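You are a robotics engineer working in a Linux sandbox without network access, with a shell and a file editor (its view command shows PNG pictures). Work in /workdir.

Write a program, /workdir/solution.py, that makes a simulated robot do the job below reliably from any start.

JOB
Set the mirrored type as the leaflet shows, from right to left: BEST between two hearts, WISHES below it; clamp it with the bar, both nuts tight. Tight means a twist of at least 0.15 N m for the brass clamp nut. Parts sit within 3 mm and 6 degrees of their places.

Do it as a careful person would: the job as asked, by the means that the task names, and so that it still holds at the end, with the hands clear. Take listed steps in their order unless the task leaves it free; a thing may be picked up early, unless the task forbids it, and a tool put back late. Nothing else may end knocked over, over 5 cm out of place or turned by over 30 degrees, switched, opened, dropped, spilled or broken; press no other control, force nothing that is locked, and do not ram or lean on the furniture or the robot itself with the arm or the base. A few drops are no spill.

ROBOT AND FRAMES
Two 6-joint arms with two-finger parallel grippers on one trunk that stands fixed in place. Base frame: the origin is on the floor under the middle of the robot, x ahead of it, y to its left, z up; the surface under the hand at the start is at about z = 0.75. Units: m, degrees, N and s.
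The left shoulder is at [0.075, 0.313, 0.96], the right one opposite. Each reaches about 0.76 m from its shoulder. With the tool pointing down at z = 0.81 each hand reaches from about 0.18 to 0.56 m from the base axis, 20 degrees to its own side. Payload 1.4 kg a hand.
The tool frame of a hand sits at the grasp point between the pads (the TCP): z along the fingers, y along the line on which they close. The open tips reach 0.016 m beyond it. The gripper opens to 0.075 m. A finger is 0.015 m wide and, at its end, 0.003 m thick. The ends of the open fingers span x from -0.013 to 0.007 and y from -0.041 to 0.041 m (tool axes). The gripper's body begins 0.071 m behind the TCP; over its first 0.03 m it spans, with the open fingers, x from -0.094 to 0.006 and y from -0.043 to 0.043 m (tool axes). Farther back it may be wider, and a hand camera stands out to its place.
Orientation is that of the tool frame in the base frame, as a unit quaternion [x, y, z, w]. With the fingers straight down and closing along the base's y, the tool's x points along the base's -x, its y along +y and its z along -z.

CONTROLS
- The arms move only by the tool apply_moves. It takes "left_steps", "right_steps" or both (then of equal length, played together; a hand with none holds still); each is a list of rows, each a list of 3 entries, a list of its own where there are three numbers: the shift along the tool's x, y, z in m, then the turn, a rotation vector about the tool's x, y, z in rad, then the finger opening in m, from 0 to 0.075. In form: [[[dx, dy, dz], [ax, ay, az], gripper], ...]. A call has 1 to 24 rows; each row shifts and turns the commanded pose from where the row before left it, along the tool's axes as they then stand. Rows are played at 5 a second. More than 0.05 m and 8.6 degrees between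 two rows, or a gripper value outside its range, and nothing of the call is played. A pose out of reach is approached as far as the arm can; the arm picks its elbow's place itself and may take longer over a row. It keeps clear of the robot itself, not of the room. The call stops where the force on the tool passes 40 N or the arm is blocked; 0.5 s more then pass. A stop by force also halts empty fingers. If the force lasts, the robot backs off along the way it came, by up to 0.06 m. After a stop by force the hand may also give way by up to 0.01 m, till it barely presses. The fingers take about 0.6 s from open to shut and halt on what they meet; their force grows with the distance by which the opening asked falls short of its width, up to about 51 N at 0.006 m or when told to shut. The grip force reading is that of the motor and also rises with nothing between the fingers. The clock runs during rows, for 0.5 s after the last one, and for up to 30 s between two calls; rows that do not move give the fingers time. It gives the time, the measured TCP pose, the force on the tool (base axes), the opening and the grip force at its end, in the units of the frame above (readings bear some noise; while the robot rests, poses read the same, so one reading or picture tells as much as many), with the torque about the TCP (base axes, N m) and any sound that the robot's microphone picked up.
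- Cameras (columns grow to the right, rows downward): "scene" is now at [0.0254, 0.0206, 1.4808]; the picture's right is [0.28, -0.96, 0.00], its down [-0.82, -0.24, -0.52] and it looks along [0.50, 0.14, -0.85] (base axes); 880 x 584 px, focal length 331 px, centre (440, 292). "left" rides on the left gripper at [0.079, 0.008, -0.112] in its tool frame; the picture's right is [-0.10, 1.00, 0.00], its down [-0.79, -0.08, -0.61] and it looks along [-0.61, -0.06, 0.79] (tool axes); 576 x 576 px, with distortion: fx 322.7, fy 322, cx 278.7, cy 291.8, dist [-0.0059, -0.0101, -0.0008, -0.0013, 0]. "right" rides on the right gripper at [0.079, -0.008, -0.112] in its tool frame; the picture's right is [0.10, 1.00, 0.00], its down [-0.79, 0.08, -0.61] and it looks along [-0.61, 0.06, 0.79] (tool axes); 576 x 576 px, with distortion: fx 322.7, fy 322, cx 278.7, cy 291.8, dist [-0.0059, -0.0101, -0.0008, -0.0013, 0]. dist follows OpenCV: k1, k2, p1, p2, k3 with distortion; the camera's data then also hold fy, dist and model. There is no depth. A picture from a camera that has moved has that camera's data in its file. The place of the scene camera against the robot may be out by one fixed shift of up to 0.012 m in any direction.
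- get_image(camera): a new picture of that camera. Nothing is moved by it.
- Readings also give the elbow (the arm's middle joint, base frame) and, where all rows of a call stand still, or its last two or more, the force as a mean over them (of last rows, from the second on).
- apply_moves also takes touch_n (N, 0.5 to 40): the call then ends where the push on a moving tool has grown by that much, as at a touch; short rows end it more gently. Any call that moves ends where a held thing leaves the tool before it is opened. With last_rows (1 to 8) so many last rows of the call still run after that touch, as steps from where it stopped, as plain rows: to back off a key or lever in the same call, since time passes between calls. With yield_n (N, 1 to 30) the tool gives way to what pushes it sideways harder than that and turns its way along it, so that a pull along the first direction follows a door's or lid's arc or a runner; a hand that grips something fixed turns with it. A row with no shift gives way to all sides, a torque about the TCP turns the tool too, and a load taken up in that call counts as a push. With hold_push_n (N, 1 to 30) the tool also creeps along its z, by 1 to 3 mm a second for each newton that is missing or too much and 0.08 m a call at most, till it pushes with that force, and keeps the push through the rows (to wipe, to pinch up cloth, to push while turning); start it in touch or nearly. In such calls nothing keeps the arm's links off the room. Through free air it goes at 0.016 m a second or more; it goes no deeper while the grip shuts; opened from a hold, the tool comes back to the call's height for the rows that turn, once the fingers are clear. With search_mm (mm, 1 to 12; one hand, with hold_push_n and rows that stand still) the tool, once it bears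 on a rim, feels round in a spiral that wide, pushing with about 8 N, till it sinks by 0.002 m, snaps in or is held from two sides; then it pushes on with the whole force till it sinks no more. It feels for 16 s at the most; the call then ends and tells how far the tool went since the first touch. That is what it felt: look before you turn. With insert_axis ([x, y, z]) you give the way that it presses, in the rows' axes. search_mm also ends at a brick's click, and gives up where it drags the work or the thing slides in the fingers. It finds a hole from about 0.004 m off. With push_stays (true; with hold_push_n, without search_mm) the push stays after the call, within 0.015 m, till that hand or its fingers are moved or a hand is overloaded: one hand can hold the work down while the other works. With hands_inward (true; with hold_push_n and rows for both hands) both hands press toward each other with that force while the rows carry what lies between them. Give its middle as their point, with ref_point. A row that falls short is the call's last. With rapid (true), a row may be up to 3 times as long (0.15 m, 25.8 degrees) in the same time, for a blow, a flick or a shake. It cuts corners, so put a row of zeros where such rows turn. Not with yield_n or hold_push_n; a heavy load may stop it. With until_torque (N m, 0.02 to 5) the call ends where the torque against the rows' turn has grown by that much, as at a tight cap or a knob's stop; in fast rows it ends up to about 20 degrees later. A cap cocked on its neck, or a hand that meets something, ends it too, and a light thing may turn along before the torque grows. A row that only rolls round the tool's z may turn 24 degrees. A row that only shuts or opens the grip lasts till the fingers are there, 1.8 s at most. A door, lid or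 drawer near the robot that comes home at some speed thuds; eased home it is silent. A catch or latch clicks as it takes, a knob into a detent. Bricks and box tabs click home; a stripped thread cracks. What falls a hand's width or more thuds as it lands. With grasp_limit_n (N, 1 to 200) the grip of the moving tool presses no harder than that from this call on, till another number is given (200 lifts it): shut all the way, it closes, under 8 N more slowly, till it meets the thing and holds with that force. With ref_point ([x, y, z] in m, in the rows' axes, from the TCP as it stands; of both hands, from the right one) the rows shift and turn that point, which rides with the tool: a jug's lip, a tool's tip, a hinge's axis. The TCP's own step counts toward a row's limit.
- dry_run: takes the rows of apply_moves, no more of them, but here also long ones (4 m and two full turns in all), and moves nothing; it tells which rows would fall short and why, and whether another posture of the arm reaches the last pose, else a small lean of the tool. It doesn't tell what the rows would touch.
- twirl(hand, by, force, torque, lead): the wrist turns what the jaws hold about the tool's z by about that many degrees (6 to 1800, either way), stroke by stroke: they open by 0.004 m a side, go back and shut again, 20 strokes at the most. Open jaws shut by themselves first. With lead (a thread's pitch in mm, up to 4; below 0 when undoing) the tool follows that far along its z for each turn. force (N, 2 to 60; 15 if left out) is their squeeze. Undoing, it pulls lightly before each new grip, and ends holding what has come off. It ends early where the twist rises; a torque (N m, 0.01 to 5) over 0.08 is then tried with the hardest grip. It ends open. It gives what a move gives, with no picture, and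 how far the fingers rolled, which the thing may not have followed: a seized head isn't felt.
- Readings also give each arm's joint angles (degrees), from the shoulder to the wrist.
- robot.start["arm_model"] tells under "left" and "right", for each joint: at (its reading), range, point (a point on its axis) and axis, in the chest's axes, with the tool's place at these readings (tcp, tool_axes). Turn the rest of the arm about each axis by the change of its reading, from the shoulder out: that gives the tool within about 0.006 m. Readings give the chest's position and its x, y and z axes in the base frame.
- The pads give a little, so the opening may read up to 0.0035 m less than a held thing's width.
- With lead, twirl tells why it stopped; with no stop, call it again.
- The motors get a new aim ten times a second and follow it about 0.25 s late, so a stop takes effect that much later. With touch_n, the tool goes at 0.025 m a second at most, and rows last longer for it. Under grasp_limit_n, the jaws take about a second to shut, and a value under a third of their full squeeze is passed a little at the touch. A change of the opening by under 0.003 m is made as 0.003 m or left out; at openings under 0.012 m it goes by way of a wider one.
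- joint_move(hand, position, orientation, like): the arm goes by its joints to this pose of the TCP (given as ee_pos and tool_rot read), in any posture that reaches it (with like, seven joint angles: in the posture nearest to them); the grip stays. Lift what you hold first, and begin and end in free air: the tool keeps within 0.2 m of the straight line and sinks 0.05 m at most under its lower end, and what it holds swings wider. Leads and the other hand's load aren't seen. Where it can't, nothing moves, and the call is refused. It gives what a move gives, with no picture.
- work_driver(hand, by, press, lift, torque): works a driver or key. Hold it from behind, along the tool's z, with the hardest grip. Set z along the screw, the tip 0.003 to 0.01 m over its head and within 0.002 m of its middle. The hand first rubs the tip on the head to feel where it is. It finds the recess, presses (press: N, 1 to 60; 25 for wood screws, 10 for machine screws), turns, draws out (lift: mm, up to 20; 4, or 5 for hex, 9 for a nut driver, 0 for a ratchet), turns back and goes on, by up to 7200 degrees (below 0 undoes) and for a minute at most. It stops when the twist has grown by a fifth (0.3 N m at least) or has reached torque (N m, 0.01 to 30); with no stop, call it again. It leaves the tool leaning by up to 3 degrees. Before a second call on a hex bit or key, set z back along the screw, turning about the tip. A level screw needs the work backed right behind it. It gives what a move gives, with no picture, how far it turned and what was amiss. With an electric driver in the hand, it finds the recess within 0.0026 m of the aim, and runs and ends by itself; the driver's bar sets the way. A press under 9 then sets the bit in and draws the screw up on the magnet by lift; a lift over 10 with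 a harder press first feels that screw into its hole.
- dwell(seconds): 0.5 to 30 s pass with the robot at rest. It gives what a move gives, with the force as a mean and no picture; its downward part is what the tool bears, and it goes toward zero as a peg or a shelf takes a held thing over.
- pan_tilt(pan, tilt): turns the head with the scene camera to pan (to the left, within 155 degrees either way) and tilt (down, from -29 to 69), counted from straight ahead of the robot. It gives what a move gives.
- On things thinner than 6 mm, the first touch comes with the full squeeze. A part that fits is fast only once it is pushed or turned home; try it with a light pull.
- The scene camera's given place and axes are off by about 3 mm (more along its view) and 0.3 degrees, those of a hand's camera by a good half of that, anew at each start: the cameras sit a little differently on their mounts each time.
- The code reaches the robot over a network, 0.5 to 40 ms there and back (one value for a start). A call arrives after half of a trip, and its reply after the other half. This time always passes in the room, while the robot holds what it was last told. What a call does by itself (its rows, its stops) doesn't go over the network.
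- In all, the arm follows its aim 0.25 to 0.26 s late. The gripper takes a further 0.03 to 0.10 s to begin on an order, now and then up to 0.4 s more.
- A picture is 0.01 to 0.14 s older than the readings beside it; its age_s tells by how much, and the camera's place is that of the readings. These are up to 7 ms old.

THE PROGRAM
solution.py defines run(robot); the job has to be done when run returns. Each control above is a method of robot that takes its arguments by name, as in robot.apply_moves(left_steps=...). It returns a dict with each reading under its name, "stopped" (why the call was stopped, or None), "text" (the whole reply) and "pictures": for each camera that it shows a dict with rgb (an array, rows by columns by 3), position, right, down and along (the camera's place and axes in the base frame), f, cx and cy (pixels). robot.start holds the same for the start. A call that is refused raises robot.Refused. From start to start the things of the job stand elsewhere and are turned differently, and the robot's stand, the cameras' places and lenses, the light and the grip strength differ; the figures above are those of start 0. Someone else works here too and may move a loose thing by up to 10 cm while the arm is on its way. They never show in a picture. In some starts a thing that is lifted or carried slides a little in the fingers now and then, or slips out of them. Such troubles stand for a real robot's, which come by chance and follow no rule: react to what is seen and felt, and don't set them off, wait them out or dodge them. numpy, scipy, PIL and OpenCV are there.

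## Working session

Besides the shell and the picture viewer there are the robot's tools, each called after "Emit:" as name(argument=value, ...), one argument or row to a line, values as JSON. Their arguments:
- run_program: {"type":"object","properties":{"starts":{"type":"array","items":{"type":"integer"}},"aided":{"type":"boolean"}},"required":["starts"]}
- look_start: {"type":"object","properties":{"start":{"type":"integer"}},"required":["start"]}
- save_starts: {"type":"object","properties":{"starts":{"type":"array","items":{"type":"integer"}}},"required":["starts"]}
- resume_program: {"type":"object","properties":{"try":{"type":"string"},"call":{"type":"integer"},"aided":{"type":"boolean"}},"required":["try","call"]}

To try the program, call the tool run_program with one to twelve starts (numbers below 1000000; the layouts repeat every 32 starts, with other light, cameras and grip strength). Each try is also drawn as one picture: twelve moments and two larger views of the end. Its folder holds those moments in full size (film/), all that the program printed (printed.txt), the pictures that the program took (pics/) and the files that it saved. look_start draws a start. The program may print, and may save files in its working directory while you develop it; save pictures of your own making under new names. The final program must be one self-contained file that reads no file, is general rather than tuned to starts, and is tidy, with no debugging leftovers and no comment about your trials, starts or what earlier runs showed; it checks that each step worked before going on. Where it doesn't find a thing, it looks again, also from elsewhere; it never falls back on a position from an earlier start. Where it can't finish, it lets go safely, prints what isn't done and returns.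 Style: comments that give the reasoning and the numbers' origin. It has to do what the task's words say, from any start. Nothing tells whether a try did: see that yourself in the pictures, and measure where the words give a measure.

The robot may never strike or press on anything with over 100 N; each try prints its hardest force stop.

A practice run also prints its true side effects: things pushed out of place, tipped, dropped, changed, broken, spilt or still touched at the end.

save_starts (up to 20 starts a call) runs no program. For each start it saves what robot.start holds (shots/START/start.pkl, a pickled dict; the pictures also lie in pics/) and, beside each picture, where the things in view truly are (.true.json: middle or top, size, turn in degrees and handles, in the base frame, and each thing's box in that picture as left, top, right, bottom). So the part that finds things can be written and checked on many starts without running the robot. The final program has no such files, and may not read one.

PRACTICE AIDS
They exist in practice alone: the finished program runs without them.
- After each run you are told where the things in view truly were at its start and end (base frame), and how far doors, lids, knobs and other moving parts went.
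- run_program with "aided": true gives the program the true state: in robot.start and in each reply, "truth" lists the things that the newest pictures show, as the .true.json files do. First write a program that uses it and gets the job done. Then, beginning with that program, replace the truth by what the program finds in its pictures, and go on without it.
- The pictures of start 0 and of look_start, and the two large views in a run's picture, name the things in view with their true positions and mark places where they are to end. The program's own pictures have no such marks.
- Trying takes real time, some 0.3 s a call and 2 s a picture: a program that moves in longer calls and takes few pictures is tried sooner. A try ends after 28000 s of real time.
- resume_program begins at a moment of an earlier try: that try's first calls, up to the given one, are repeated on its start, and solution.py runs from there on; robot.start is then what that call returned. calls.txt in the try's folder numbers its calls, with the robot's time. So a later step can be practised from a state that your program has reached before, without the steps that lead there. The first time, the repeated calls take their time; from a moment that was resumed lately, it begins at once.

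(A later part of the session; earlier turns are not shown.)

```bash
cd /workdir && cat src/e_parts.py src/k_plan.py; cat dev/x_main.py dev/x_bar2.py
```

```text
# ---------------------------------------------------------------- the loose parts
# Sizes (mm) were fitted to close pictures. A block's frame lies in its middle: z toward the letter,
# x the letter's up. Its foot sticks out along x, and the bar clamps it there.

FOOT_TOP, BODY_TOP, LETTER_TOP, FOOT_HALF, BODY_HALF, WIDTH_HALF = -7, 14.1, 15, 14.9, 11, 10

# The mirrored letters as traced from above, "right,up" in mm; further outlines are holes.
LETTERS = {
    "heart": ["0,5 -2,6.8 -4.5,7.6 -7.2,6.3 -8.65,3.35 -7.8,.4 0,-7.6 7.8,.4 8.65,3.35 7.2,6.3 4.5,7.6 2,6.8"],
    "B": ["8.2,9.4 -2,9.4 -5.4,8.3 -6.9,6.2 -7.1,4 -6.3,2.1 -4.4,.6 -7,-.9 -8.2,-3.3 -8.1,-5.5 -7,-7.4 -5,-8.7 "
          "-2.2,-9.4 8.2,-9.4", "4.4,1.8 -.8,1.8 -2.7,2.5 -3.3,4.2 -2.8,5.9 -1,6.6 4.4,6.6",
          "4.4,-6.6 -1.6,-6.6 -3.6,-5.8 -4.4,-3.8 -3.7,-1.8 -1.8,-1 4.4,-1"],
    "E": ["7.7,9.4 -7.1,9.4 -7.1,6.6 3.8,6.6 3.8,1.6 -6.3,1.6 -6.3,-1.3 3.8,-1.3 3.8,-6.6 -7.7,-6.6 -7.7,-9.4 7.7,-9.4"],
    "S": ["-1.5,9.4 -4.2,8.8 -6.4,7.1 -7.3,4.9 -3.8,4.4 -2.1,6.4 .9,6.8 2.8,6.2 3.6,4.4 2.5,2.7 -3.9,1 -6.3,-.4 "
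          "-7.8,-3 -7.4,-6.2 -5.7,-8.1 -3.2,-9.2 1.9,-9.4 5,-8.5 7,-6.8 8,-4.6 4.4,-4 2.6,-6.3 -.6,-6.7 -3.3,-5.8 "
          "-4.1,-3.9 -2.6,-2 3.2,-.5 5.6,.7 7.2,3.3 6.8,6.6 5.1,8.3 2.3,9.3"],
    "T": ["8.1,9.4 -8.1,9.4 -8.1,6.6 -1.9,6.6 -1.9,-9.4 1.9,-9.4 1.9,6.6 8.1,6.6"],
    "W": ["-8.8,9.4 -5.4,-9.4 -2.4,-9.4 0,4.5 2.4,-9.4 5.4,-9.4 8.8,9.4 6.2,9.4 3.8,-4.5 1.3,9.4 -1.3,9.4 -3.8,-4.5 "
          "-6.2,9.4"],
    "I": ["1.9,9.4 -1.9,9.4 -1.9,-9.4 1.9,-9.4"],
    "H": ["-4.2,9.4 -8,9.4 -8,-9.4 -4.2,-9.4 -4.2,-1.25 4.2,-1.25 4.2,-9.4 8,-9.4 8,9.4 4.2,9.4 4.2,1.9 -4.2,1.9"],
    "A": ["2.2,9.4 -2.2,9.4 -8.8,-9.4 -5.2,-9.4 -3.6,-4.6 3.6,-4.6 5.2,-9.4 8.8,-9.4", "0,6 2.5,-1.7 -2.5,-1.7"],
    "F": ["6.9,9.4 -7,9.4 -7,6.5 3.1,6.5 3.1,.4 -6.7,.4 -6.7,-2.5 3.1,-2.5 3.1,-9.4 6.9,-9.4"],
    "N": ["8,9.4 3.6,9.4 -4.6,-4.4 -4.6,9.4 -8,9.4 -8,-9.4 -3.5,-9.4 4.6,4.6 4.6,-9.4 8,-9.4"],
}
OUTLINES = {name: [np.array([[float(up), -float(right), LETTER_TOP]
                             for right, up in (point.split(",") for point in text.split())]) * MM for text in texts]
            for name, texts in LETTERS.items()}
LETTER_EDGES = {name: np.concatenate([edge_points(outline, DARKER, 2 * MM) for outline in outlines])
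                for name, outlines in OUTLINES.items()}
HALF_TURN, FLIP = pose(about(EZ, 180)), pose(about(EX, 180))


def ring(radius, z, count, kind=ANY):
    turn = np.arange(count) * 2 * np.pi / count
    c, s, flat = np.cos(turn), np.sin(turn), 0 * turn
    return np.column_stack([c * radius * MM, s * radius * MM, flat + z * MM,
                            np.sign(z) * -s, np.sign(z) * c, flat, flat + kind])


def block_outline(step):
    profile = [(FOOT_HALF, -15), (FOOT_HALF, FOOT_TOP), (BODY_HALF, FOOT_TOP), (BODY_HALF, BODY_TOP)]
    profile += [(-x, z) for x, z in reversed(profile)]
    ends = np.array([[(x, y, z) for x, z in profile] for y in (-WIDTH_HALF, WIDTH_HALF)]) * MM
    return np.concatenate([edge_points(end, ANY, step, trim=0.8 * MM) for end in ends]
                          + [edge_points(pair, ANY, step, False, 1 * MM) for pair in zip(*ends)])


# Two faces that the fingers can take: the closing line, the faces' middle and distance, the lean about
# that line from which the part safely falls into its first stance, how far beside the middle the
# fingers may lie, and the cost of a poor hold.
Jaw = collections.namedtuple("Jaw", "closing middle width lean aside cost")


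class Part:
    """A loose thing. Its kind gives
    shape, hull:  its boxes and its outermost points;
    fine, coarse: its edges;
    warmth:       the least log(red / blue) that it shows under any light;
    stances:      how it can lie, each with the turn after which it looks the same;
    jaws, depths: where it is gripped, and how far the fingertips pass a jaw's middle, the best first;
    asides, tips: how far they lie beside it, and by how much the closing line may be tipped;
    finer:        the asides at which leans are tried in half steps, too;
    drop:         from how high it may be let go where the fingers stick out under it;
    swivel:       by how many degrees a picture may correct its turn in the fingers;
    middle:       where that lies in its frame."""

    glyph, evidence, merit, home = None, 0.0, 1.0, False
    asides, tips, finer, drop, swivel, middle = (0, 3, -3), (0,), (), 0.0, 0.01, np.zeros(3)
    screens = ()      # boxes that may hide some of it

    def __init__(self, T):
        self.pose = T

    @property
    def boxes(self):
        return placed(self.pose, self.shape)

    @property
    def name(self):
        return (self.glyph + " " if self.glyph else "") + type(self).__name__.lower()

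    @property
    def ready(self):
        """Whether enough is known about how it lies for it to go home in one grip."""
        return self.pose[2, 2] > np.cos(np.radians(4))

    @classmethod
    def visible(cls, edges, eye):
        return in_sight(edges[:, :3], eye, cls.shape)

    def own_edges(self, eye):
        return self.fine[self.visible(self.fine, eye)]

    def edges(self, eye):
        """Those that show to an eye at this place in the part's frame."""
        own = self.own_edges(eye)
        return own[in_sight(own[:, :3], eye, placed(inv(self.pose), self.screens))] if self.screens else own


class Block(Part):
    shape = [box((-FOOT_HALF, -WIDTH_HALF, -15), (FOOT_HALF, WIDTH_HALF, FOOT_TOP)),
             box((-BODY_HALF, -WIDTH_HALF, -15), (BODY_HALF, WIDTH_HALF, BODY_TOP))]
    hull = corners(shape)
    fine, coarse, warmth = block_outline(2 * MM), block_outline(4.5 * MM), 0.25
    # Upright, on its T-shaped side, on its front (leaning on foot and top edge), on its letter.
    stances = [(np.eye(3), 180), (about(EX, 90), 360), (about(EY, 100.4), 360), (about(EX, 180), 180)]
    # It tips over at 35 degrees about x and at 46 about y.
    jaws = [Jaw(EX, 3.6 * EZ, 22, 20, 9, 0), Jaw(EY, 0 * EZ, 20, 30, 3, 0), Jaw(EZ, 0 * EZ, 30, 0, 3, 0.5),
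            Jaw(EX, -11 * EZ, 29.8, 20, 3, 0.4)]
    depths, asides = (7, 3, 0), (0, 3, -3, 6, -6, -9)
    # At the end of the reach, only a few degrees lie between a stretched arm and fingers on the next block.
    finer = (-6, -9)

    @property
    def ready(self):
        return self.glyph is not None

    def own_edges(self, eye):
        own = super().own_edges(eye)
        if self.glyph is None or unit(eye - EZ * LETTER_TOP * MM)[2] < 0.3:
            return own
        # The letter is raised and dark all over: on the camera's side its outline is that of its base.
        letter = LETTER_EDGES[self.glyph].copy()
        letter[(np.cross(letter[:, 3:6], EZ) * (eye - letter[:, :3])).sum(1) > 0, 2] = BODY_TOP * MM
        # The face's own rim is so close to the letter that the two would be mistaken from afar.
        return np.concatenate([own[(own[:, 2] < (BODY_TOP - 0.1) * MM) | (np.linalg.norm(eye) < 0.165)], letter])


class Nut(Part):
    """A knurled disc of 24 mm, with its axis along z. Four boxes stand in for it. It is 10 mm high with
    the collar on its underside, and takes the thread only with that collar down."""
    shape = [(pose(about(EZ, turn)), np.array([11.1, 4.6, 5]) * MM) for turn in (0, 45, 90, 135)]
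    hull = np.concatenate([ring(12, z, 24)[:, :3] for z in (-5, 5)])
    fine = np.concatenate([ring(11.15, 5, 36), ring(11.6, -2.3, 36), ring(3.1, 5, 12), ring(3.1, -5, 12)])
    coarse, warmth = fine[::2], 0.8
    stances = [(np.eye(3), 0), (about(EX, 180), 0), (about(EX, 90), 360)]
    jaws, depths = [Jaw(about(EZ, turn) @ EX, 0 * EZ, 24, 40, 3, 0) for turn in range(0, 180, 15)], (3, 1, -1)
    rise = 0.0      # mm that the fingers keep higher when they turn it, after they have met the bar
    twists = ()     # N m, as read while it was turned

    @property
    def twist(self):
        """What it has withstood three times."""
        return sorted((0.0, 0.0, 0.0, *self.twists))[-3]

    def weigh(self, evidence):
        """Adds evidence that the frame's z points away from the collar. Returns the frame's turn that makes it so."""
        total = np.clip(self.evidence + evidence, -6, 6)
        self.evidence = abs(total)
        return FLIP if total < 0 else np.eye(4)

    @classmethod
    def visible(cls, edges, eye):
        way = unit(eye - edges[:, :3])
        from_side = (way[..., :2] * unit(edges[:, :2])).sum(-1) > 0
        return (way[..., 2] * np.sign(edges[:, 2]) > 0.15) | (from_side & (np.hypot(*edges[:, :2].T) > 5 * MM))


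BAR_GRIP = 92      # from the bar's middle; the fingers have room only beyond the rows' ends, at 70
OTHER_END = pose(about(EZ, 180), [0, -2 * BAR_GRIP * MM, 0])


def bar_outline():
    """Only the rounded ends tell where the bar lies lengthwise, so their points lie closer. The holes
    are left out, as their two rims are mistaken for each other."""
    end = np.array([(9.45, 116.7), (8.6, 118.8), (6.45, 119.7), (-6.45, 119.7), (-8.6, 118.8), (-9.45, 116.7)])
    edges = []
    for sign, z in itertools.product((1, -1), (-3.8, 3.8)):
        rim = np.column_stack([sign * np.vstack([end, -end[0]]) - [0, BAR_GRIP], np.full(7, z)]) * MM
        edges += [edge_points(rim[:6], ANY, 1 * MM, False), edge_points(rim[5:], ANY, 4 * MM, False)]
    return np.concatenate(edges)


class Bar(Part):
    """240 by 19 by 8 mm, less its bevels. Its frame lies where it is gripped, y toward the nearer end."""
    shape = [box((-9.45, -119.7 - BAR_GRIP, -3.8), (9.45, 119.7 - BAR_GRIP, 3.8))]
    hull = np.array([(x, y - BAR_GRIP, z) for x in (-10, 10) for y in range(-120, 121, 10) for z in (-4, 4)]) * MM
    fine = coarse = bar_outline()
    stances = [(np.eye(3), 360)]
    jaws, depths, asides = [Jaw(EX, 0 * EZ, 19.2, 0, 0, 0), Jaw(EX, -BAR_GRIP * EY, 19.2, 0, 0, 0.3)], (4, 2, 0, -2), (0,)
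    # It may lie so far ahead that only a hand that leans forward reaches it.
    tips, drop = (0, 4, -4, 8, -8, 12, -12, 16, -16, 20, -20), 5 * MM
    swivel, middle, ready = 1.0, -BAR_GRIP * MM * EY, True
# ---------------------------------------------------------------- choosing grips and stopovers
# A part that lies on its side, points the wrong way or is on the wrong arm's side can't go home in
# one grip. It is then put down on the free desk in front of the board and taken anew.

HOVER = 0.045          # from here a grip is looked at; it clears a block of 30 mm
GRIP_STEP = 10         # degrees between the grips round one closing line
TIP = 17 * MM          # from the TCP to the fingertips
SLACK = 12 * MM        # how much wider than a part the fingers come down


def upward(tools):
    """The steepest way up that keeps a part between the open fingers."""
    closing = tools[..., :3, 1]
    return unit(EZ - closing * closing[..., 2:])


def lifted(tools, by):
    tools = tools.copy()
    tools[..., :3, 3] += by * upward(tools)
    return tools


def finger_room(tools, gap, boxes):
    """The distance between the fingers' ends, taken closely, and the boxes."""
    fingers = np.concatenate([finger_points(gap, side, range(17, -14, -3)) for side in (-1, 1)])
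    return gaps(fingers @ np.swapaxes(tools[..., :3, :3], -1, -2) + tools[..., None, :3, 3], boxes, 0.01).min(-1)


class Grips:
    """All grips on one kind of part: tool poses in its frame by jaw, turn and variant."""

    def __init__(self, kind):
        jaws = [jaw._replace(closing=sign * jaw.closing) for sign in (1, -1) for jaw in kind.jaws]
        variants = (list(itertools.product(enumerate(kind.depths), kind.asides, kind.tips, [0]))
                    + list(itertools.product(enumerate(kind.depths), kind.finer, [0], [GRIP_STEP / 2])))
        self.usual = len(kind.asides) * len(kind.tips)      # the second depth, square and in the middle
        self.tools = np.zeros((len(jaws), 360 // GRIP_STEP, len(variants), 4, 4))
        self.costs = np.zeros(self.tools.shape[:3])
        self.widths, self.leans = np.array([jaw.width * MM for jaw in jaws]), np.array([jaw.lean for jaw in jaws])
        for j, jaw in enumerate(jaws):
            for k in range(self.tools.shape[1]):
                approach = about(jaw.closing, k * GRIP_STEP) @ (-EZ if jaw.closing[2] == 0 else EX)
                T = pose(np.stack([np.cross(jaw.closing, approach), jaw.closing, approach], 1), jaw.middle * MM)
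                self.tools[j, k] = [pose(about(EY, tip)) @ T @ pose(about(EY, half))
                                    @ pose(pos=[aside * MM, 0, depth * MM - TIP]) for (_, depth), aside, tip, half in variants]
            # The fingers must not meet the part anywhere but on those faces, as on a block's foot.
            clear = finger_room(self.tools[j], self.widths[j] + (6 + 0.1 * max(kind.tips)) * MM, kind.shape) > 2.8 * MM
            self.costs[j] = np.where(clear & [abs(aside) <= jaw.aside for _, aside, *_ in variants], jaw.cost, np.inf)
        self.costs += [0.12 * rank ** 1.5 + 0.02 * abs(aside) + 0.3 * (abs(aside) > 6) + 0.03 * abs(tip) + 0.02 * half
                       for (rank, _), aside, tip, half in variants]
        # As they shut, tipped fingers turn the part their way by about 2 degrees; friction keeps the rest.
        self.held = np.array([pose(about(EY, -np.clip(tip / 2, -2, 2))) for _, _, tip, _ in variants]) @ self.tools


GRIPS = {kind: Grips(kind) for kind in (Block, Nut, Bar)}


def strain(hand, tools, lean=52, rise=HOVER):
    """The cost of reaching these tool poses from that far above; one more grip would cost 1."""
    cost = np.full(tools.shape[:-2], np.inf)
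    steep = tools[..., 2, 2] < -np.cos(np.radians(lean))
    room = np.minimum(hand.room(tools[steep]), hand.room(lifted(tools[steep], rise)) + 3)
    cost[steep] = np.where(room > 6, 0.8 * np.clip((22 - room) / 16, 0, 1) ** 2 + 0.4 * (1 + tools[steep][:, 2, 2]), np.inf)
    return cost


def obliqueness(hand, tools):
    """The sine of the angle between the vertical and the camera's sight to the fingertips. A picture
    tells a held part's range only to 2 mm, and this share of that goes sideways."""
    return np.sqrt(1 - (tools[..., 2, :3] @ unit(hand.mount[:3, 3] - TIP * EZ)) ** 2)


def crowding(world, tools, gap, part):
    """The cost of what stands near these tool poses and the way down to them."""
    spare = np.min([world.clearance(lifted(tools, by), gap, [part], limit=0.012) for by in (0, 0.012, 0.026, HOVER)], 0)
    return np.where(spare > 0, 0.6 * np.clip(1 - spare / (4 * MM), 0, 1) ** 2, np.inf)


def grip_costs(hands, world, part, T, slack=SLACK, besides=0.0, rise=HOVER):
    """For the part at pose T, by hand, jaw, turn and variant, on top of the costs besides."""
    grips = GRIPS[type(part)]
    tools = T @ grips.tools
    costs = np.array([strain(hand, tools, rise=rise) for hand in hands]) + grips.costs + besides
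    for j, width in enumerate(grips.widths):
        open_to = np.isfinite(costs[:, j]).any(0)
        if open_to.any():
            costs[:, j, open_to] += crowding(world, tools[j, open_to], width + slack, part)
    return costs


def stopovers(world, part, count=10):
    """Poses in which the part could be put down, at the freest spots, and what each costs."""
    spots = desk_grid(world.chase, (-0.18, -0.12), (-0.27, 0.27))
    others = np.array([other.pose[:2, 3] for other in world.parts if other is not part] + [[0, 0]])
    length = [0, 0.12 if isinstance(part, Bar) else 0]
    near = np.linalg.norm(np.maximum(np.abs(spots[:, None, :2] - others) - length, 0), axis=2).min(1)
    crowd = np.where(near > 0.045, np.clip((0.11 - near) / 0.06, 0, 1) ** 2, np.inf)
    order = crowd + np.abs(spots[:, 1] - world.chase[1, 3])
    poses, costs = [], []
    for _ in range(count):
        best = order.argmin()
        order = order + 0.3 * np.exp(-(np.linalg.norm(spots - spots[best], axis=1) / 0.04) ** 2)
        if isinstance(part, Nut):
            turns = [(about(EX, flip), 0.0) for flip in (0, 180)]
            turns += [(about(EZ, yaw) @ about(EX, 90), 0.3) for yaw in range(0, 360, 30)]      # halfway in turning it over
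        elif isinstance(part, Bar):
            turns = [(world.chase[:3, :3] @ about(EZ, yaw), 0.0) for yaw in (0, 180)]
        else:
            stances = [(np.eye(3), 0.0)] + [(about(axis, sign * tilt), 0.3)
                                            for axis, tilt in ((EX, 90), (EY, 100.4)) for sign in (1, -1)]
            turns = [(about(EZ, yaw) @ stance, cost) for stance, cost in stances for yaw in range(0, 360, 30)]
        poses += [resting(part, R, spots[best] - R @ part.middle, DESK_Z) for R, _ in turns]
        costs += [crowd[best] + cost for _, cost in turns]
    return np.array(poses), np.array(costs)


class Move:
    """One grip. The fingers come down at approach, wider than the part by slack, and hold it at grip.
    The part goes home if stopover is None, else it is let go at release to lie there."""

    def __init__(self, cost, hand, approach, grip, width, slack=SLACK, stopover=None, release=None):
        self.cost, self.hand, self.approach, self.grip, self.width, self.slack = cost, hand, approach, grip, width, slack
        self.stopover, self.release = stopover, release


def taking_costs(hands, world, part):
    """Of each grip on the part as it lies, and the slack for it. In a narrow gap the fingers come down
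    with half of that. Where a hand has failed before, another grip is preferred."""
    wide, narrow = (grip_costs(hands, world, part, part.pose, SLACK / share) + share for share in (1, 2))
    costs, tools = np.minimum(wide, narrow), part.pose @ GRIPS[type(part)].tools
    for h, hand in enumerate(hands):
        for T in hand.failures:
            alike = np.exp(4 * ((tools[..., :3, :3] * T[:3, :3]).sum((-1, -2)) - 3))      # a third at 30 degrees
            costs[h] += 0.5 * alike * (np.linalg.norm(tools[..., :3, 3] - T[:3, 3], axis=-1) < 0.025)
    return costs, np.where(narrow < wide, SLACK / 2, SLACK)


def plan(hands, world, part, homing, direct=True):
    """The first move of the cheapest sequence; homing gives the cost of going home with each grip.
    Only a block whose letter is known may go home from another stance than upright."""
    grips = GRIPS[type(part)]
    # Once a nut is in the hand, any of its jaws may be counted as any other.
    alike = np.eye(len(grips.widths), dtype=bool) | isinstance(part, Nut)
    places, place_costs = stopovers(world, part)
    upright = np.abs(places[:, 2, 2]) > 0.99
    # At a stopover only the reach and the desk are weighed at first, for one variant of each grip.
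    tools = places[:, None, None] @ grips.tools[:, :, grips.usual]
    points, keep = gripper_points(0.035)
    above = np.array([(T[..., 2, :3] @ points[::3].T - keep[::3]).min(-1) + T[..., 2, 3] > DESK_Z - 2 * MM for T in tools])
    there = np.array([np.where(above, strain(hand, tools), np.inf) for hand in hands], np.float32)
    # Letting go with a lean is like holding the part by a neighbouring turn of the same jaw.
    steps = np.arange(-4, 5)
    limits = np.where(upright[:, None], grips.leans, np.minimum(grips.leans, GRIP_STEP))[..., None]
    leaning = np.array([np.roll(there, -step, -1) + place_costs[:, None, None]
                        + np.where(abs(step) * GRIP_STEP <= limits, 0.5 * (step * GRIP_STEP / (limits + 1)) ** 2, np.inf)
                        for step in steps], np.float32)
    putting, there = leaning.min(0), there + grips.costs.min(-1) + 1
    remaining = np.where(upright | (part.glyph is not None), (there + homing.min(-1)[:, None]).min((0, 2, 3)), np.inf)
    for _ in range(3):
        onward = (putting + remaining[:, None, None]).min(1)
        onward = np.stack([onward[:, same].min(1) for same in alike], 1)
        remaining = np.minimum(remaining, (there + onward[:, None]).min((0, 2, 3)))

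    taking, slack = taking_costs(hands, world, part)
    costs = taking + homing + (0 if direct and part.ready else np.inf)
    h, j, k, v = np.unravel_index(costs.argmin(), costs.shape)
    best = Move(costs.min(), hands[h], grips.tools[j, k, v], grips.held[j, k, v], grips.widths[j], slack[h, j, k, v])
    bounds = taking + onward[..., None]
    for h, j, k, v in zip(*np.unravel_index(np.argsort(bounds, None)[:80], bounds.shape)):
        if bounds[h, j, k, v] >= best.cost - 0.05:
            break
        ahead = np.where(alike[j], leaning[:, h, :, :, k] + remaining[:, None], np.inf)
        grip, square_on = grips.held[j, k, v], grips.tools[j, k, grips.usual, :3, :3]
        s, p, i = np.unravel_index(np.argsort(ahead, None)[:16], ahead.shape)
        lying, releases = (np.array([resting(part, T[:3, :3] @ square_on.T, spot, DESK_Z)
                                     for T, spot in zip(ends, places[p, :3, 3])])
                           for ends in (tools[p, i, k], tools[p, i, (k + steps[s]) % tools.shape[2]]))
        ends = lifted(releases @ grip, part.drop)
        costs = taking[h, j, k, v] + ahead[s, p, i] + crowding(world, ends, grips.widths[j] + SLACK, part)
        costs[hands[h].room(ends) < 4] = np.inf
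        if costs.min() < best.cost:
            best = Move(costs.min(), hands[h], grips.tools[j, k, v], grip, grips.widths[j], slack[h, j, k, v],
                        lying[costs.argmin()], releases[costs.argmin()])
    return best
import traceback
def _prepare(self):
    H,C=dev_setup(self.robot,{h.name:h for h in self.hands});self.world=World(C);_JOB.append(self)
Job.prepare=_prepare
def _with_cp(name,label):
    f=getattr(Job,name)
    def g(self,*a):
        r=f(self,*a)
        if r is not False: checkpoint(self,label+''.join(str(x) for x in a))
        return r
    setattr(Job,name,g)
for _n,_l in (('survey','survey'),('set_type','type'),('lay_bar','bar'),('screw','screw')): _with_cp(_n,_l)
_run=run
_print=print
def run(robot):
    global print
    print=lambda *a,**k: _print(*a,**k) if k else (_print(*a),_print('>>',*a,file=_TXT))
    try:
        if robot.start['clock']>1:
            job=dev_restore(robot);st=job.stage
            try:
                if st.startswith(('survey','fill')): job.set_type()
                if st.startswith(('survey','fill','type')): job.lay_bar()
                job.tighten();print('DONE')
            except (Failure,Hopeless) as e: print("GAVE UP",e)
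            job.finish()
        else: _run(robot)
    except Exception: dbg(traceback.format_exc());raise
# stress test of the bar: PLAN letters: r = lay, lift off, back on the rests; d = lay, lift off, drop it somewhere; s = ... stopover
PLAN=open('/workdir/dev/bar_plan.txt').read().split()[0]
class Again(BaseException): pass
_let_go=let_go;_MODE=[0]
def let_go(hand,width,slack=SLACK):
    if _MODE[0] and isinstance(hand.part,Bar) and hand.tag=='bar': raise Again
    _let_go(hand,width,slack)
_lay=Job.lay_bar
def _stress(self):
    W=self.world;rng=np.random.default_rng(int(abs(W.chase[0,3])*1e7)+len(PLAN))
    for c in PLAN:
        _MODE[0]=1
        try: _lay(self);dbg('UNEXPECTED home');W.bar.home=False;continue
        except Again: pass
        finally: _MODE[0]=0
        hand=self.busy;bar=hand.part;bar.home=False;W.parts.remove(bar)
        side=np.sign(apply(inv(W.chase),hand.pose[:3,3])[1])
        dbg('CYCLE',c,truth(hand,'bar'))
        try:
            hand.play([hand.joints(hand.biased(W.seen@over_studs(side,h,t,(0,0),w)@hand.grip))[0] for h,t,w in ((4,1,1),(6,2,-1),(8,3,1),(10,4,-1),(13,5,1),(16,6,-1),(19,7,0),(23,8,0),(28,8,0),(35,8,0),(45,8,0))])
            hand.go(hand.biased(W.seen@over_studs(side,50,0)@hand.grip))
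            if c=='r':
                T=W.chase@pose(pos=[.096,0,0])@over_studs(side,-4)
                if hand.room(T@hand.grip)<4: c='s'
                else: put_down(Move(0,hand,hand.grip,hand.grip,hand.width,SLACK,T,T),W)
            if c=='s': put_down(set_aside(hand,W),W)
            if c=='d':
                for _ in range(30):
                    T=W.chase@pose(pos=[rng.choice([-.04,-.025,-.012,.015,.03,.05]),rng.uniform(-.015,.015),0])@over_studs(side,rng.uniform(35,60),rng.uniform(0,6),(0,0),rng.uniform(-7,7))
                    if hand.room(T@hand.grip)>4: break
                hand.go(hand.biased(T@hand.grip));hand.play([.035]*5);hand.play([0.]*4);dbg('DROPPED from',apply(inv(W.chase),T[:3,3])*1000,truth(hand,'bar'))
                raise Failure('dropped')
        except Failure as f:
            dbg('   test:',f);self.recover(f)
    _lay(self)
Job.lay_bar=_stress
if 'nonuts' in open('/workdir/dev/bar_plan.txt').read(): Job.tighten=lambda self:None
```

```bash
cd /workdir && cat src/m_type.py | sed -n 1,120p; cat dev/devlog.py; cat src/0_doc.py; sed -n 1,60p src/a_geometry.py
```

```text
# ---------------------------------------------------------------- setting the type
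# A pocket is only 0.35 mm a side larger than a block's foot, less than the arm can be steered to. So
# the block comes down tilted, with one corner first and some millimetres inside the pocket. It is
# pushed into the pocket's corner, set upright and pressed home. That corner is the near left one:
# the block then leans away from those already set.

SEAT = 9.5 * MM                                        # a set block's middle over the chase's top
CORNER = np.array([-FOOT_HALF, WIDTH_HALF, -15]) * MM
LETTER_PLAY = 1.6                                      # mm; a set letter shows no farther from its place
INSIDE = np.array([4.5, 4.5])                          # mm; along y it may just brush the next block


def seat(k):
    return pose(pos=POCKETS[k] + SEAT * EZ)


def full_tilt(world, k):
    """Degrees about x and y. With these the corner sinks 3.5 mm before the foot meets the far rims.
    The 4 mm to a block on the left leave room for less."""
    return np.array([7 if k % 6 < 5 and k + 1 in world.type else 12, 9])


def cornered(k, inside, height, tilt, twist=0.0):
    """A block's pose in the chase's frame: its leading corner so many mm inside of its place and over
    the chase's top."""
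    R = about(EZ, twist) @ about(EX, -tilt[0]) @ about(EY, -tilt[1])
    corner = POCKETS[k] + CORNER * [1, 1, 0] + np.array([inside[0], -inside[1], height]) * MM
    return pose(R, corner - R @ CORNER)


def setting_costs(hands, world, part, k):
    """Of each grip for setting the block in pocket k; an I may go in either way round."""
    grips, options = GRIPS[Block], []
    across = grips.widths == Block.jaws[0].width * MM      # only across the body is there room for the fingers
    for turn in (np.eye(4), HALF_TURN)[:1 + (part.glyph in ("I", None))]:
        T, besides = world.chase @ seat(k) @ turn, np.full(grips.costs.shape, np.inf)
        # The fingers widen toward the hand, and 3 mm off they would come down on the next block.
        spare = finger_room(T @ grips.tools[across], (2 * BODY_HALF - 6) * MM, world.type_boxes) / MM
        besides[across] = np.where(spare > 0.8, np.clip((4 - spare) / 3, 0, 1) + 2 * (spare < 1.5), np.inf)
        # Tilted and sunk into the pocket, a hand that leans may come down on the chase.
        tilted = world.chase @ cornered(k, INSIDE, -5, full_tilt(world, k)) @ turn @ grips.tools
        open_to = np.isfinite(besides)
        spare = world.clearance(tilted[open_to], 2 * BODY_HALF * MM, [part], limit=0.007) / MM
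        besides[open_to] += 0.3 * np.maximum(0, -spare)
        # Upright, the hand only has to rise till the fingers are off the block.
        options.append(grip_costs(hands, world, part, T, 6 * MM, besides, rise=20 * MM)
                       + 0.5 * np.array([strain(hand, tilted, 64) for hand in hands])
                       + 1.2 * obliqueness(hands[0], tilted) ** 6)
    return np.min(options, 0)


def see_chase(view, world, hand):
    """Updates world.seen to what this view shows, and tells whether it showed the chase."""
    filled = list(world.type)
    bodies = [one for k in filled for one in placed(seat(k), Block.shape)]
    bare = chase_edges(2.5 * MM, filled)

    def edges(eye):
        found = [bare(eye)]
        for k in filled:
            block = Block(None)
            block.glyph = TEXT[k]
            own = block.edges(eye - seat(k)[:3, 3])
            found.append(own[own[:, 2] > 0] + np.append(seat(k)[:3, 3], np.zeros(4)))
        found = np.concatenate(found)
        return found[in_sight(found[:, :3], eye, bodies)] if bodies else found

    hidden = world.studs + [one for part in world.parts if not (part.home and isinstance(part, Block)) for one in part.boxes]
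    if hand.part is not None:
        hidden += placed(view.tool @ inv(hand.grip), hand.part.shape)
    view, fits = view.without(hidden), []

    def fit(start, radii):
        return fit_pose([view], edges, start, loose((3, 3, 1.5), 0.4), radii, world.seen)

    # From close by, the fit's radius of 6 pixels is only 2 mm.
    for shift in sorted(square(4 * MM, 4 * MM) @ [EX, EY], key=np.linalg.norm):
        fits.append(fit(shifted(world.seen, shift), (6, 4, 3, 2, 2)))
        if fits[-1][1] > 0.75:
            break
    # The two edges of the ribs between the pockets, 3.3 mm apart, may be taken for each other.
    first = max(fits, key=lambda f: f[1])[0]
    fits += [fit(shifted(first, y * MM * EY), (3, 2, 2)) for y in (-3.3, 3.3)]
    T, share, count = max(fits, key=lambda f: f[1])
    dbg('   chase', (T - world.chase)[:3, 3] * 1000, '%.2f' % share, count, len(fits))
    if share > 0.5 and count > 40:
        world.seen = T
    return world.seen is T


def letter_miss(view, T, glyph):
    """How far, in mm, the letter shows from where the pose T puts it; nan where it is hidden."""
    px = view.project(apply(T, FACE))
    if not view.sees(px[LETTER], 1).all():
        return np.nan
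    match = letter_match(view.sample(view.smooth[..., 1], px), glyph)
    peak = np.unravel_index(match.argmax(), match.shape) - (np.array(match.shape) - 1) / 2
    return np.hypot(*peak) * FACE_STEP / 4 / MM if match.max() > 0.65 else 9.0


def aligned(views, world, hand):
    """The views that show the chase, with their cameras put so that all show it at one place."""
    kept = [(view, inv(world.seen) @ view.camera) for view in views if see_chase(view, world, hand)]
    for view, camera in kept:
        view.camera = world.seen @ camera
    return [view for view, _ in kept]


def type_misses(views, world):
    """By pocket. Seen from 30 degrees aside, a block that stands on the rim shows 3.5 mm off."""
    misses = {k: [letter_miss(view, world.seen @ seat(k), TEXT[k]) for view in views] for k in world.type}
    misses = {k: np.nanmedian(seen) for k, seen in misses.items() if np.isfinite(seen).any()}
    dbg('   misses', ' '.join('%d:%.1f' % m for m in misses.items()))
    return misses


def find_displaced(views, world, block):
    """Looks near its pocket for a block that may stand on the rim, lean in it or sit in the next one.
    Between its neighbours only its upper half shows. Returns the support; the block is home if no
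    other pose fits clearly better than its seat."""
import pickle, builtins
_LOG=[];_JOB=[]
_TXT=open('dev.txt','w',buffering=1)
def dbg(*a):
    with np.printoptions(precision=2,suppress=True,linewidth=200): print(*a,file=_TXT)
_look=Hand.look
_vinit=View.__init__;_RGB=[None]
def _vi(self,p,*a): _vinit(self,p,*a);_RGB[0]=np.asarray(p['rgb'])
View.__init__=_vi
def _logged_look(self,*a,**k):
    v=_look(self,*a,**k)
    v.index=len(_LOG)
    rec=dict(hand=self.name,camera=v.camera.copy(),tool=v.tool.copy(),given=v.given,q=v.q,gap=self.opening,errors=self.errors.copy(),mount=self.mount,focal=v.focal,centre=v.centre,dist=v.dist,tag=getattr(self,'tag',''),clock=self.reply['clock'],truth=self.reply.get('truth'))
    if _JOB: rec['parts']=[(type(p).__name__,p.pose.copy(),p.glyph) for p in _JOB[0].world.parts]+([(type(self.part).__name__,v.tool@inv(self.grip),self.part.glyph)] if self.part is not None else [])
    if _JOB: rec['seen']=_JOB[0].world.seen
    rec['grip']=self.grip if self.part is not None else None;rec['width']=self.width
    _LOG.append(None)
    rec['png']=cv2.imencode('.png',_RGB[0][:400,:,::-1],[cv2.IMWRITE_PNG_COMPRESSION,1])[1]
    with open('views.pkl','ab') as f: pickle.dump(rec,f)
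    rec.pop('png')
    return v
Hand.look=_logged_look
import os
def dev_job(robot):
    job=Job(robot);H,C=dev_setup(robot,{h.name:h for h in job.hands});job.world=World(C);_JOB.append(job)
    return job
def dev_setup(robot,H=None):
    """calibration cached per start"""
    key='/workdir/dev/cache/%s.pkl'%'_'.join('%.4f'%x for x in list(robot.start['pictures']['left']['position'])+list(robot.start['pictures']['scene']['position']))
    H=H or {n:Hand(robot,n) for n in HANDS}
    for h in H.values(): h.play(h.swing(h.q,h.joints(h.parking)[0]));h.parked=True
    if os.path.exists(key):
        C,st=pickle.load(open(key,'rb'))
        for n in HANDS: H[n].errors,H[n].samples=st[n];H[n].margin=TRAVEL_MARGIN
    else:
        C=find_chase(robot)
        for h in H.values(): h.tag='calib'; calibrate(h,World(C)); h.park(World(C)); h.tag=''; dbg(h.name,len(h.samples),np.degrees(h.errors[:6]),h.errors[6:9]*1000,np.degrees(h.errors[9:12]),h.errors[12:15]*1000)
        pickle.dump((C,{n:(H[n].errors,H[n].samples) for n in HANDS}),open('cache_'+os.path.basename(key),'wb'))
    pickle.dump(dict(C=C),open('C.pkl','wb'))
    return H,C
_play=Hand.play
def _logged_play(self,*a,**k):
    r=_play(self,*a,**k)
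    with open('moves.pkl','ab') as f: pickle.dump(dict(hand=self.name,q=self.q,cmd=inverse(self.name,self.command)[0],F=self.reply[self.name+'_ft_force'],M=self.reply[self.name+'_ft_torque'],stopped=self.reply["stopped"],tag=getattr(self,'tag',''),clock=self.reply['clock'],gap=self.opening),f)
    return r
Hand.play=_logged_play

CH=np.array([(.455,.04),(.505,.04),(.505,-.01),(.505,-.11),(.505,.09),(.455,.09),(.555,-.06)])
def true_chase(C): return np.append(CH[np.argmin(np.linalg.norm(CH-C[:2,3],axis=1))],CHASE_Z)
def truth_of(hand,C,k,reach=.015):
    P=true_chase(C)+POCKETS[k]+[0,0,.009]
    tr=[t for t in hand.reply.get('truth') or [] if 'block' in t['name'] and 'centre' in t and np.linalg.norm(np.array(t['centre'])-P)<reach]
    return [(t['name'].split()[-3],((np.array(t['centre'])-P)*1000).round().astype(int).tolist(),t['tilt'],t['yaw']) for t in tr]
def note(hand,tag,chase,k):
    rel=inv(chase)@hand.pose@inv(hand.grip)
    tr=[t for t in truth_of(hand,chase,k,.04) if np.linalg.norm(np.array(t[1])-(rel[:3,3]-seat(k)[:3,3])*1000)<9]
    dbg('   '+tag.ljust(6),((apply(rel,CORNER)-POCKETS[k]-CORNER*[1,1,0])*1000).round(1),'rot',np.degrees(rotvec(rel[:3,:3])).round(1),*[('err',(np.array(t[1])-(rel[:3,3]-seat(k)[:3,3])*1000).round(1).tolist(),t[1:]) for t in tr])

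import types
def truth(hand,word):
    c=true_chase(_JOB[0].world.chase)
    return [(((np.array(t['centre'])-c)*1000).round().astype(int).tolist(),t['tilt'],t['yaw']) for t in hand.reply.get('truth') or [] if word in t['name'] and 'centre' in t]

def checkpoint(job,name):
    st=dict(hands=[{k:v for k,v in h.__dict__.items() if k not in('robot','blank','part','reply')}|dict(part=None if h.part is None else (type(h.part).__name__,h.part.__dict__)) for h in job.hands],
            parts=[(type(p).__name__,p.__dict__) for p in job.world.parts],searches=job.searches,name=name,C=job.world.chase,seen=job.world.seen,clock=max(h.reply['clock'] for h in job.hands),
            start={'pictures':{h.name:dict(f=h.blank.focal[0],fy=h.blank.focal[1],cx=h.blank.centre[0]+.5,cy=h.blank.centre[1]+.5,dist=h.blank.dist,right=h.blank.given[:3,0],down=h.blank.given[:3,1],along=h.blank.given[:3,2],position=h.blank.given[:3,3]) for h in job.hands},
                   **{h.name+'_ee_pos':h.blank.tool[:3,3] for h in job.hands},**{h.name+'_tool_rot':Rotation.from_matrix(h.blank.tool[:3,:3]).as_quat() for h in job.hands}})
    pickle.dump(st,open('cp_%s.pkl'%name,'wb'));dbg('CHECKPOINT',name,'t=%.1f'%st['clock'])
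def dev_restore(robot,force=None):
    import glob
    best=None
    for f in sorted(glob.glob('/workdir/runs/*/cp_*.pkl')):
        st=pickle.load(open(f,'rb'))
        if abs(st['clock']-robot.start['clock'])<.3 and all(np.linalg.norm(h['command'][:3,3]-robot.start[h['name']+'_ee_pos'])<.02 for h in st['hands']): best=st;dbg('restored',f)
    st=pickle.load(open(force,'rb')) if force else best
    for p in st['start']['pictures'].values(): p.setdefault('rgb',np.zeros((576,576,3),np.uint8))
    job=Job(types.SimpleNamespace(start=st['start']));job.robot=robot
    def mk(kind,d):
        p=globals()[kind](None);p.__dict__.update(d);return p
    W=job.world=World(st['C']);W.seen=st['seen'];W.parts=[mk(*p) for p in st['parts']]
    pickle.dump(dict(C=st['C']),open('C.pkl','wb'))
    for h,d in zip(job.hands,st['hands']):
        h.__dict__.update(d);h.robot=robot;h.reply=robot.start;h.part=None if d['part'] is None else mk(*d['part'])
        if not h.parked: job.busy=h
    job.searches=st.get('searches',1);job.stage=st.get('name')
    _JOB.append(job);return job
"""Sets the mirrored type in the chase, lays the clamp bar over it and tightens both nuts.

The head's camera finds the chase. The arms' readings are some degrees off, so each arm is first
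calibrated on pictures of the chase. The parts are found by fitting edge models to the hand cameras'
pictures, and each is looked at again before it is gripped, while it is held and after it is put down.
The arms are soft, which is put to use: blocks, bar and nuts are led home by a few newtons.

Lengths are in metres unless they are multiplied by MM; angles are in degrees, joints in radians.
"""
import collections
import copy
import itertools

import cv2
import numpy as np
from scipy.spatial.transform import Rotation

MM = 0.001
EX, EY, EZ = np.eye(3)
HANDS = ("left", "right")


class Failure(Exception):
    """A step didn't work."""


# ---------------------------------------------------------------- poses (4 x 4 matrices)

def pose(rot=None, pos=None):
    out = np.eye(4)
    if rot is not None:
        out[:3, :3] = rot
    if pos is not None:
        out[:3, 3] = pos
    return out


def inv(T):
    return pose(T[:3, :3].T, -T[:3, :3].T @ T[:3, 3])


def rotation(vector):
    return cv2.Rodrigues(np.asarray(vector, float))[0]


def rotvec(R):
    return Rotation.from_matrix(R).as_rotvec()


def about(axis, degrees):
    return rotation(np.asarray(axis, float) * np.radians(degrees))


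def apply(T, points):
    return np.asarray(points) @ T[:3, :3].T + T[:3, 3]


def shifted(T, by):
    return pose(T[:3, :3], T[:3, 3] + by)


def unit(v):
    return v / (np.linalg.norm(v, axis=-1, keepdims=True) + 1e-12)


def distance(a, b):
    """Between two poses' origins."""
    return float(np.linalg.norm(a[:3, 3] - b[:3, 3]))
```

```bash
cd /workdir && sed -n 120,220p src/m_type.py; cat dev/t120.py dev/t119.py dev/lib.py dev/t80.py; cat dev/ed.py
```

```text
    other pose fits clearly better than its seat."""
    home = world.seen @ seat(block.pocket)
    views = showing(views, home[:3, 3], 6)
    if not views:
        return 0.0
    for view in views:
        trace(view)
    upper = copy.copy(block)
    upper.coarse = np.concatenate([Block.coarse[Block.coarse[:, 2] > 0], LETTER_EDGES[block.glyph][::2]])
    poses = np.array([resting(Block, home[:3, :3] @ about(EZ, turn) @ about(EX, roll) @ about(EY, pitch),
                              home[:3, 3], home[2, 3] - 15 * MM)
                      for turn in (-20, -10, 0, 10, 20) for roll in range(-36, 37, 9) for pitch in range(-20, 21, 10)])
    moves = np.array([(x, y, z) for x, y in square(27, 1.5) if abs(x) < 13 for z in (0, 3, 6)]) * MM
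    scores = sweep(views, upper, poses, moves)
    trials = []
    for start, sigma in [(home, loose(0.7, 1))] + [(shifted(poses[k], moves[scores[k].argmax()]), loose(2, 6))
                                                   for k in np.argsort(-scores.max(1))[:8]]:
        trial = copy.copy(block)
        trial.pose, trial.screens = start, world.type_boxes
        trial.pose = fit_pose(views, trial.edges, start, sigma, (4, 3, 2))[0]
        glyph, _, _, weight = read_letter(trial.pose, views)
        same = glyph == block.glyph or weight < 0.2
        trials.append((same * (support(trial, views) + (0 if trials else 0.06)), trial.pose))
    merit, T = max(trials, key=lambda trial: trial[0])
    block.home = merit > 0.5 and T is trials[0][1]
    block.pose = block.pose if block.home else T
    return merit


# Rows of the push into the corner: force in N, and the corner's aim. Wood on steel has a friction of
# about 1, so a slanting push would stick at the first wall: it goes left first, then toward the robot.
CORNER_PUSH = [((0, 1.5, -3), (4.5, 3)), ((0, 3, -3), (4.5, 0.5)), ((0, 4.5, -3), (4.5, -2)), ((-1, 6, -3), (3.5, -3)),
               ((-2.5, 4.5, -3), (2, -2)), ((-4, 3, -3), (0, -1)), ((-5.5, 2, -3), (-2, 0)), ((-6, 2, -3), (-3, 0)),
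               ((-4.5, 4.5, -3), (-1, -1)), ((-4, 4, -3), (0, 0))]
# Rows that set it upright and press it home: force, the corner's height, share of the tilt, twist.
RIGHTING = [((-3, 3, -3), -4, 0.8, 0), ((-3, 3, -3), -4, 0.6, 0), ((-3, 3, -3), -4, 0.4, 0), ((-3, 3, -3), -5, 0.25, 0),
            ((-2, 2, -4), -5, 0.1, 0), ((-1, 1, -6), -6, 0, 0), ((0, 0, -8), -6, 0, 2), ((0, 0, -8), -6, 0, -2),
            ((0, 0, -10), -6, 0, 0), ((0, 0, -10), -6, 0, 0)] + [((0, 0, -3), -6, 0, 0)] * 3


def set_block(hand, world, k):
    part, tilt = hand.part, full_tilt(world, k)
    if part.glyph == "I":
        tools = np.array([world.chase @ cornered(k, INSIDE, 0, tilt) @ turn @ hand.grip for turn in (np.eye(4), HALF_TURN)])
        costs = strain(hand, tools, 64) + crowding(world, lifted(tools, 4 * MM), hand.width, part)
        hand.grip = HALF_TURN @ hand.grip if costs[1] < costs[0] else hand.grip

    def tool(inside, height):
        return world.seen @ cornered(k, inside, height, tilt) @ hand.grip

    def pressing(force, inside, height, share=1.0, twist=0.0):
        block = world.seen @ cornered(k, inside, height, share * tilt, twist)
        point = apply(block, CORNER * ([1, 1, 1] if share else [0, 0, 1]))
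        return hand.bearing(block @ hand.grip, point, world.seen[:3, :3] @ force)

    def corner():
        return (apply(inv(world.seen) @ hand.pose @ inv(hand.grip), CORNER) - POCKETS[k] - CORNER * [1, 1, 0]) / MM

    hand.travel(tool((2, 0), 32), world)
    for aside in ((0, 0), (0, 2), (2, 0), (0, -2), (-1.5, 0)):
        view = hand.look()
        check_held(hand, view, world)
        see_chase(view, world, hand)
        # A held block is about 1.5 mm nearer to the camera than it shows, which matters toward the left rim.
        inside = INSIDE + aside + (0, 1.5 * max(0.0, unit(view.camera[:3, 3] - view.tool[:3, 3])[1]))
        # It passes the top of its neighbour, 24 mm high, without coming closer to it.
        hand.steer(tool(inside * [1, 0], 24))
        for where, height in ((inside * [1, 0.2], 13), (inside, 4)):
            if hand.steer(tool(where, height)) > 6 * MM:
                raise Failure(f"something was in the way of the {part.name}")
        dbg('   hover', (inv(tool(inside, 4)) @ hand.pose)[:3, 3] * 1000)
        note(hand, 'above', world.seen, k)
        hand.play([pressing((0, 0, 0), inside, height) for height in (1, -2, -4, -6, -6.5)])
        note(hand, 'land', world.seen, k)
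        if corner()[2] < 0:
            hand.play([pressing(force, where, -3.5) for force, where in CORNER_PUSH])
            note(hand, 'corner', world.seen, k)
            hand.play([pressing(force, (0, 0), *rest) for force, *rest in RIGHTING])
            note(hand, 'press', world.seen, k)
            view = hand.look()
            see_chase(view, world, hand)
            check_held(hand, view, world)
            off = (inv(world.seen @ seat(k)) @ view.tool @ inv(hand.grip))[:3, 3] / MM
            dbg('   verdict', '%.1f' % corner()[2], off, '%.1f' % np.hypot(*off[:2]))
            # On the rim it would stand 6 mm higher, and the next pocket is 24 mm away.
            if off[2] < 2.8 and np.hypot(*off[:2]) < 6:
                break
        # Straight up, and clear of the next block, which friction would lift out.
        here = hand.biased(hand.pose)
        clear = shifted(here, np.clip(-corner()[1] - 1, 0, 4) * MM * EY + 3 * MM * EZ)
        hand.play(hand.line(hand.aim, here) + hand.line(here, clear, 0.003)
                  + hand.line(clear, shifted(clear, 0.03 * EZ), 0.008))
        hand.go(hand.biased(tool((2, 0), 32)))
    else:
        raise Failure(f"the {part.name} didn't go into its pocket")
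    part.pose, part.pocket, part.home = world.chase @ seat(k), k, True
    world.parts.append(part)
    let_go(hand, hand.width, 6 * MM)
import re,glob,sys,pickle,numpy as np
for f in sorted(glob.glob('/workdir/runs/0[3-9]*_start*/dev.txt')):
    run=f.split('/')[-2]
    if int(run[:3])<int(sys.argv[1]): continue
    s='';n=0
    for l in open(f):
        if l.startswith('## bar') and 'home' in l: h=l.split()[2][0]
        m=re.match(r'\s+(land|level|press) \[(.*?)\] \[(.*?)\] \[(.*?)\] (\S+) (\[.*\])$',l.rstrip())
        if m:
            v=[[float(x) for x in m[k].split()] for k in (2,3,4)];t=eval(m[6])
            x='%s z%4.1f p%5.1f x%4.1f/%4.1f (z%2d t%2d) '%(m[1][:2],v[0][2],-v[2][0],v[0][0],v[1][0],t[0][0][2],t[0][1]) if t else '?'
            if m[1]=='land': s=x
            else: s+=x
            if m[1]=='press' and n<6: n+=1;print(run[:3],run[9:].rjust(3),h,s,'CAUGHT' if t and t[0][0][2]>17 else '')
# bar finder on the first survey views, with perturbed head estimates
from lib import *
import lib
lib.dbg=lambda *a:None
rng=np.random.default_rng(0)
for d in sorted(glob.glob('/workdir/runs/03[56]_start*/views.pkl')):
    run=d.split('/')[-2]
    R=[]
    with open(d,'rb') as f:
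        try:
            while len(R)<30: R.append(pickle.load(f))
        except Exception: pass
    R=[r for r in R if r['tag']=='survey' and not r.get('parts')]
    if not R: continue
    C=pickle.load(open(f'/workdir/runs/{run}/C.pkl','rb'))['C'];W=World(C)
    out=[];t=time.time()
    for off in ((-12,-12),(9,9),(12,6),(-5,3)):
        eye=np.array([.03,0,1.48])
        ends=[apply(C,np.array([97+o,y+rng.normal()*3,2])*MM) for o,y in zip(off,(120,-120))]
        options=[[eye+(e-eye)*((CHASE_Z+z*MM-eye[2])/(e[2]-eye[2])) for z in (0,-17,-8,28)] for e in ends]
        bar=fit_bar([mkview(r) for r in R],W,[bar_between(a,b) for a,b in itertools.product(*options)])
        out.append('%.2f %s'%(bar.merit,((inv(C)@bar.pose)[:3,3]*1000).round()))
    print(run,len(R),*out,'%.1fs'%((time.time()-t)/4),flush=True)
import glob as _g
for _f in sorted(_g.glob('/workdir/src/*.py')): exec(compile(open(_f).read(),_f,'exec'))
import pickle,json,sys,time,glob,os
from mont import mont
np.set_printoptions(precision=2,suppress=True,linewidth=170)
def load_views(run):
    out=[]
    with open(glob.glob(f'/workdir/runs/{run}/views.pkl')[0],'rb') as f:
        while True:
            try: out.append(pickle.load(f))
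            except EOFError: return out
def mkview(r):
    g=r['given']
    rgb=cv2.imdecode(r['png'],1)[...,::-1].copy()
    v=View(dict(rgb=rgb,f=r['focal'][0],fy=r['focal'][1],cx=r['centre'][0]+.5,cy=r['centre'][1]+.5,dist=r['dist'],right=g[:3,0],down=g[:3,1],along=g[:3,2],position=g[:3,3]),BODY_ROW);v.camera=r['camera'];v.rgb=rgb[:400]
    v.tool=r['tool'];v.q=r['q'];v.rec=r
    hide_hand(v,r['gap'])
    return v
def canvas(v,s=2): return cv2.resize(v.rgb[...,::-1],None,fx=s,fy=s,interpolation=cv2.INTER_CUBIC)
def dots(im,v,P,col=(0,255,0),s=2,r=1):
    for p in v.project(P).reshape(-1,2): cv2.circle(im,tuple(np.rint((p+.5)*s-.5).astype(int).tolist()),r,col,-1) if r else im.__setitem__(tuple(np.clip(np.rint((p[::-1]+.5)*s-.5).astype(int),0,np.array(im.shape[:2])-1)),col)
    return im
def load_all(path):
    out=[]
    with open(path,'rb') as f:
        while True:
            try: out.append(pickle.load(f))
            except EOFError: return out
CH=np.array([(.455,.04),(.505,.04),(.505,-.01),(.505,-.11),(.505,.09),(.455,.09),(.555,-.06)])
def dataset(run):
    R=load_views(run);C=pickle.load(open(f'/workdir/runs/{run}/C.pkl','rb'))['C']
    off=np.append(C[:2,3]-CH[np.argmin(np.linalg.norm(CH-C[:2,3],axis=1))],0)
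    T={}
    s=int(run.split('start')[1])%32
    ts=[t for c in ('scene','left','right') for t in json.load(open(f'/workdir/shots/{s}/pics/000_{c}.true.json'))['things']]+[t for r in R for t in r['truth'] or []]
    for t in ts:
        if 'size' in t and ('block' in t['name'] or 'nut' in t['name']):
            t=dict(t);t['p']=np.array(t['centre'])+off;t['short']=t['name'].replace(' type block','').replace('letter ','').replace('brass clamp ','')
            if not any(u['name']==t['name'] and np.linalg.norm(u['p']-t['p'])<.004 for u in T.values()): T[len(T)]=t
    return [r for r in R if r['tag']=='survey'],C,list(T.values())
SURVEYS=['014_start%d'%s for s in (0,1,2,3,4,5,6,7,8,10,13,14)]
def dbg(*a): pass
from lib import *
import lib,types
lib.dbg=print
exec(open('devlog.py').read().split('def dev_restore')[1].join(['def dev_restore','']).replace("pickle.dump(dict(C=st['C']),open('C.pkl','wb'))","pass"))
_JOB=[]
def load(cp):
    st=pickle.load(open(cp,'rb'))
    return dev_restore(types.SimpleNamespace(start={'clock':-5}),force=cp)
if __name__=='__main__':
    job=load('/workdir/runs/029_start18/cp_fill1.pkl');W=job.world;H=job.hands
    print(W.chase[:3,3],[np.degrees(h.errors[:6]).round(1) for h in H])
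    for k in range(2,12):
        p=Block(np.eye(4));p.glyph=TEXT[k]
        c=setting_costs(H,W,p,k)
        print(k,TEXT[k],[ (np.isfinite(c[h]).sum(), round(c[h].min(),2)) for h in range(2)])
        p.pose=W.chase@seat(k);p.home=True;p.pocket=k;W.parts.append(p)
def sub(path, old, new):
    path='/workdir/src/'+path+('' if path.endswith('.py') else '.py')
    s=open(path).read()
    assert s.count(old)==1, (path, s.count(old), old)
    open(path,'w').write(s.replace(old,new))
def between(path, start, end, new):
    path='/workdir/src/'+path+('' if path.endswith('.py') else '.py')
    s=open(path).read();a=s.index(start);b=len(s) if end is None else s.index(end,a)
    open(path,'w').write(s[:a]+new+s[b:])
```

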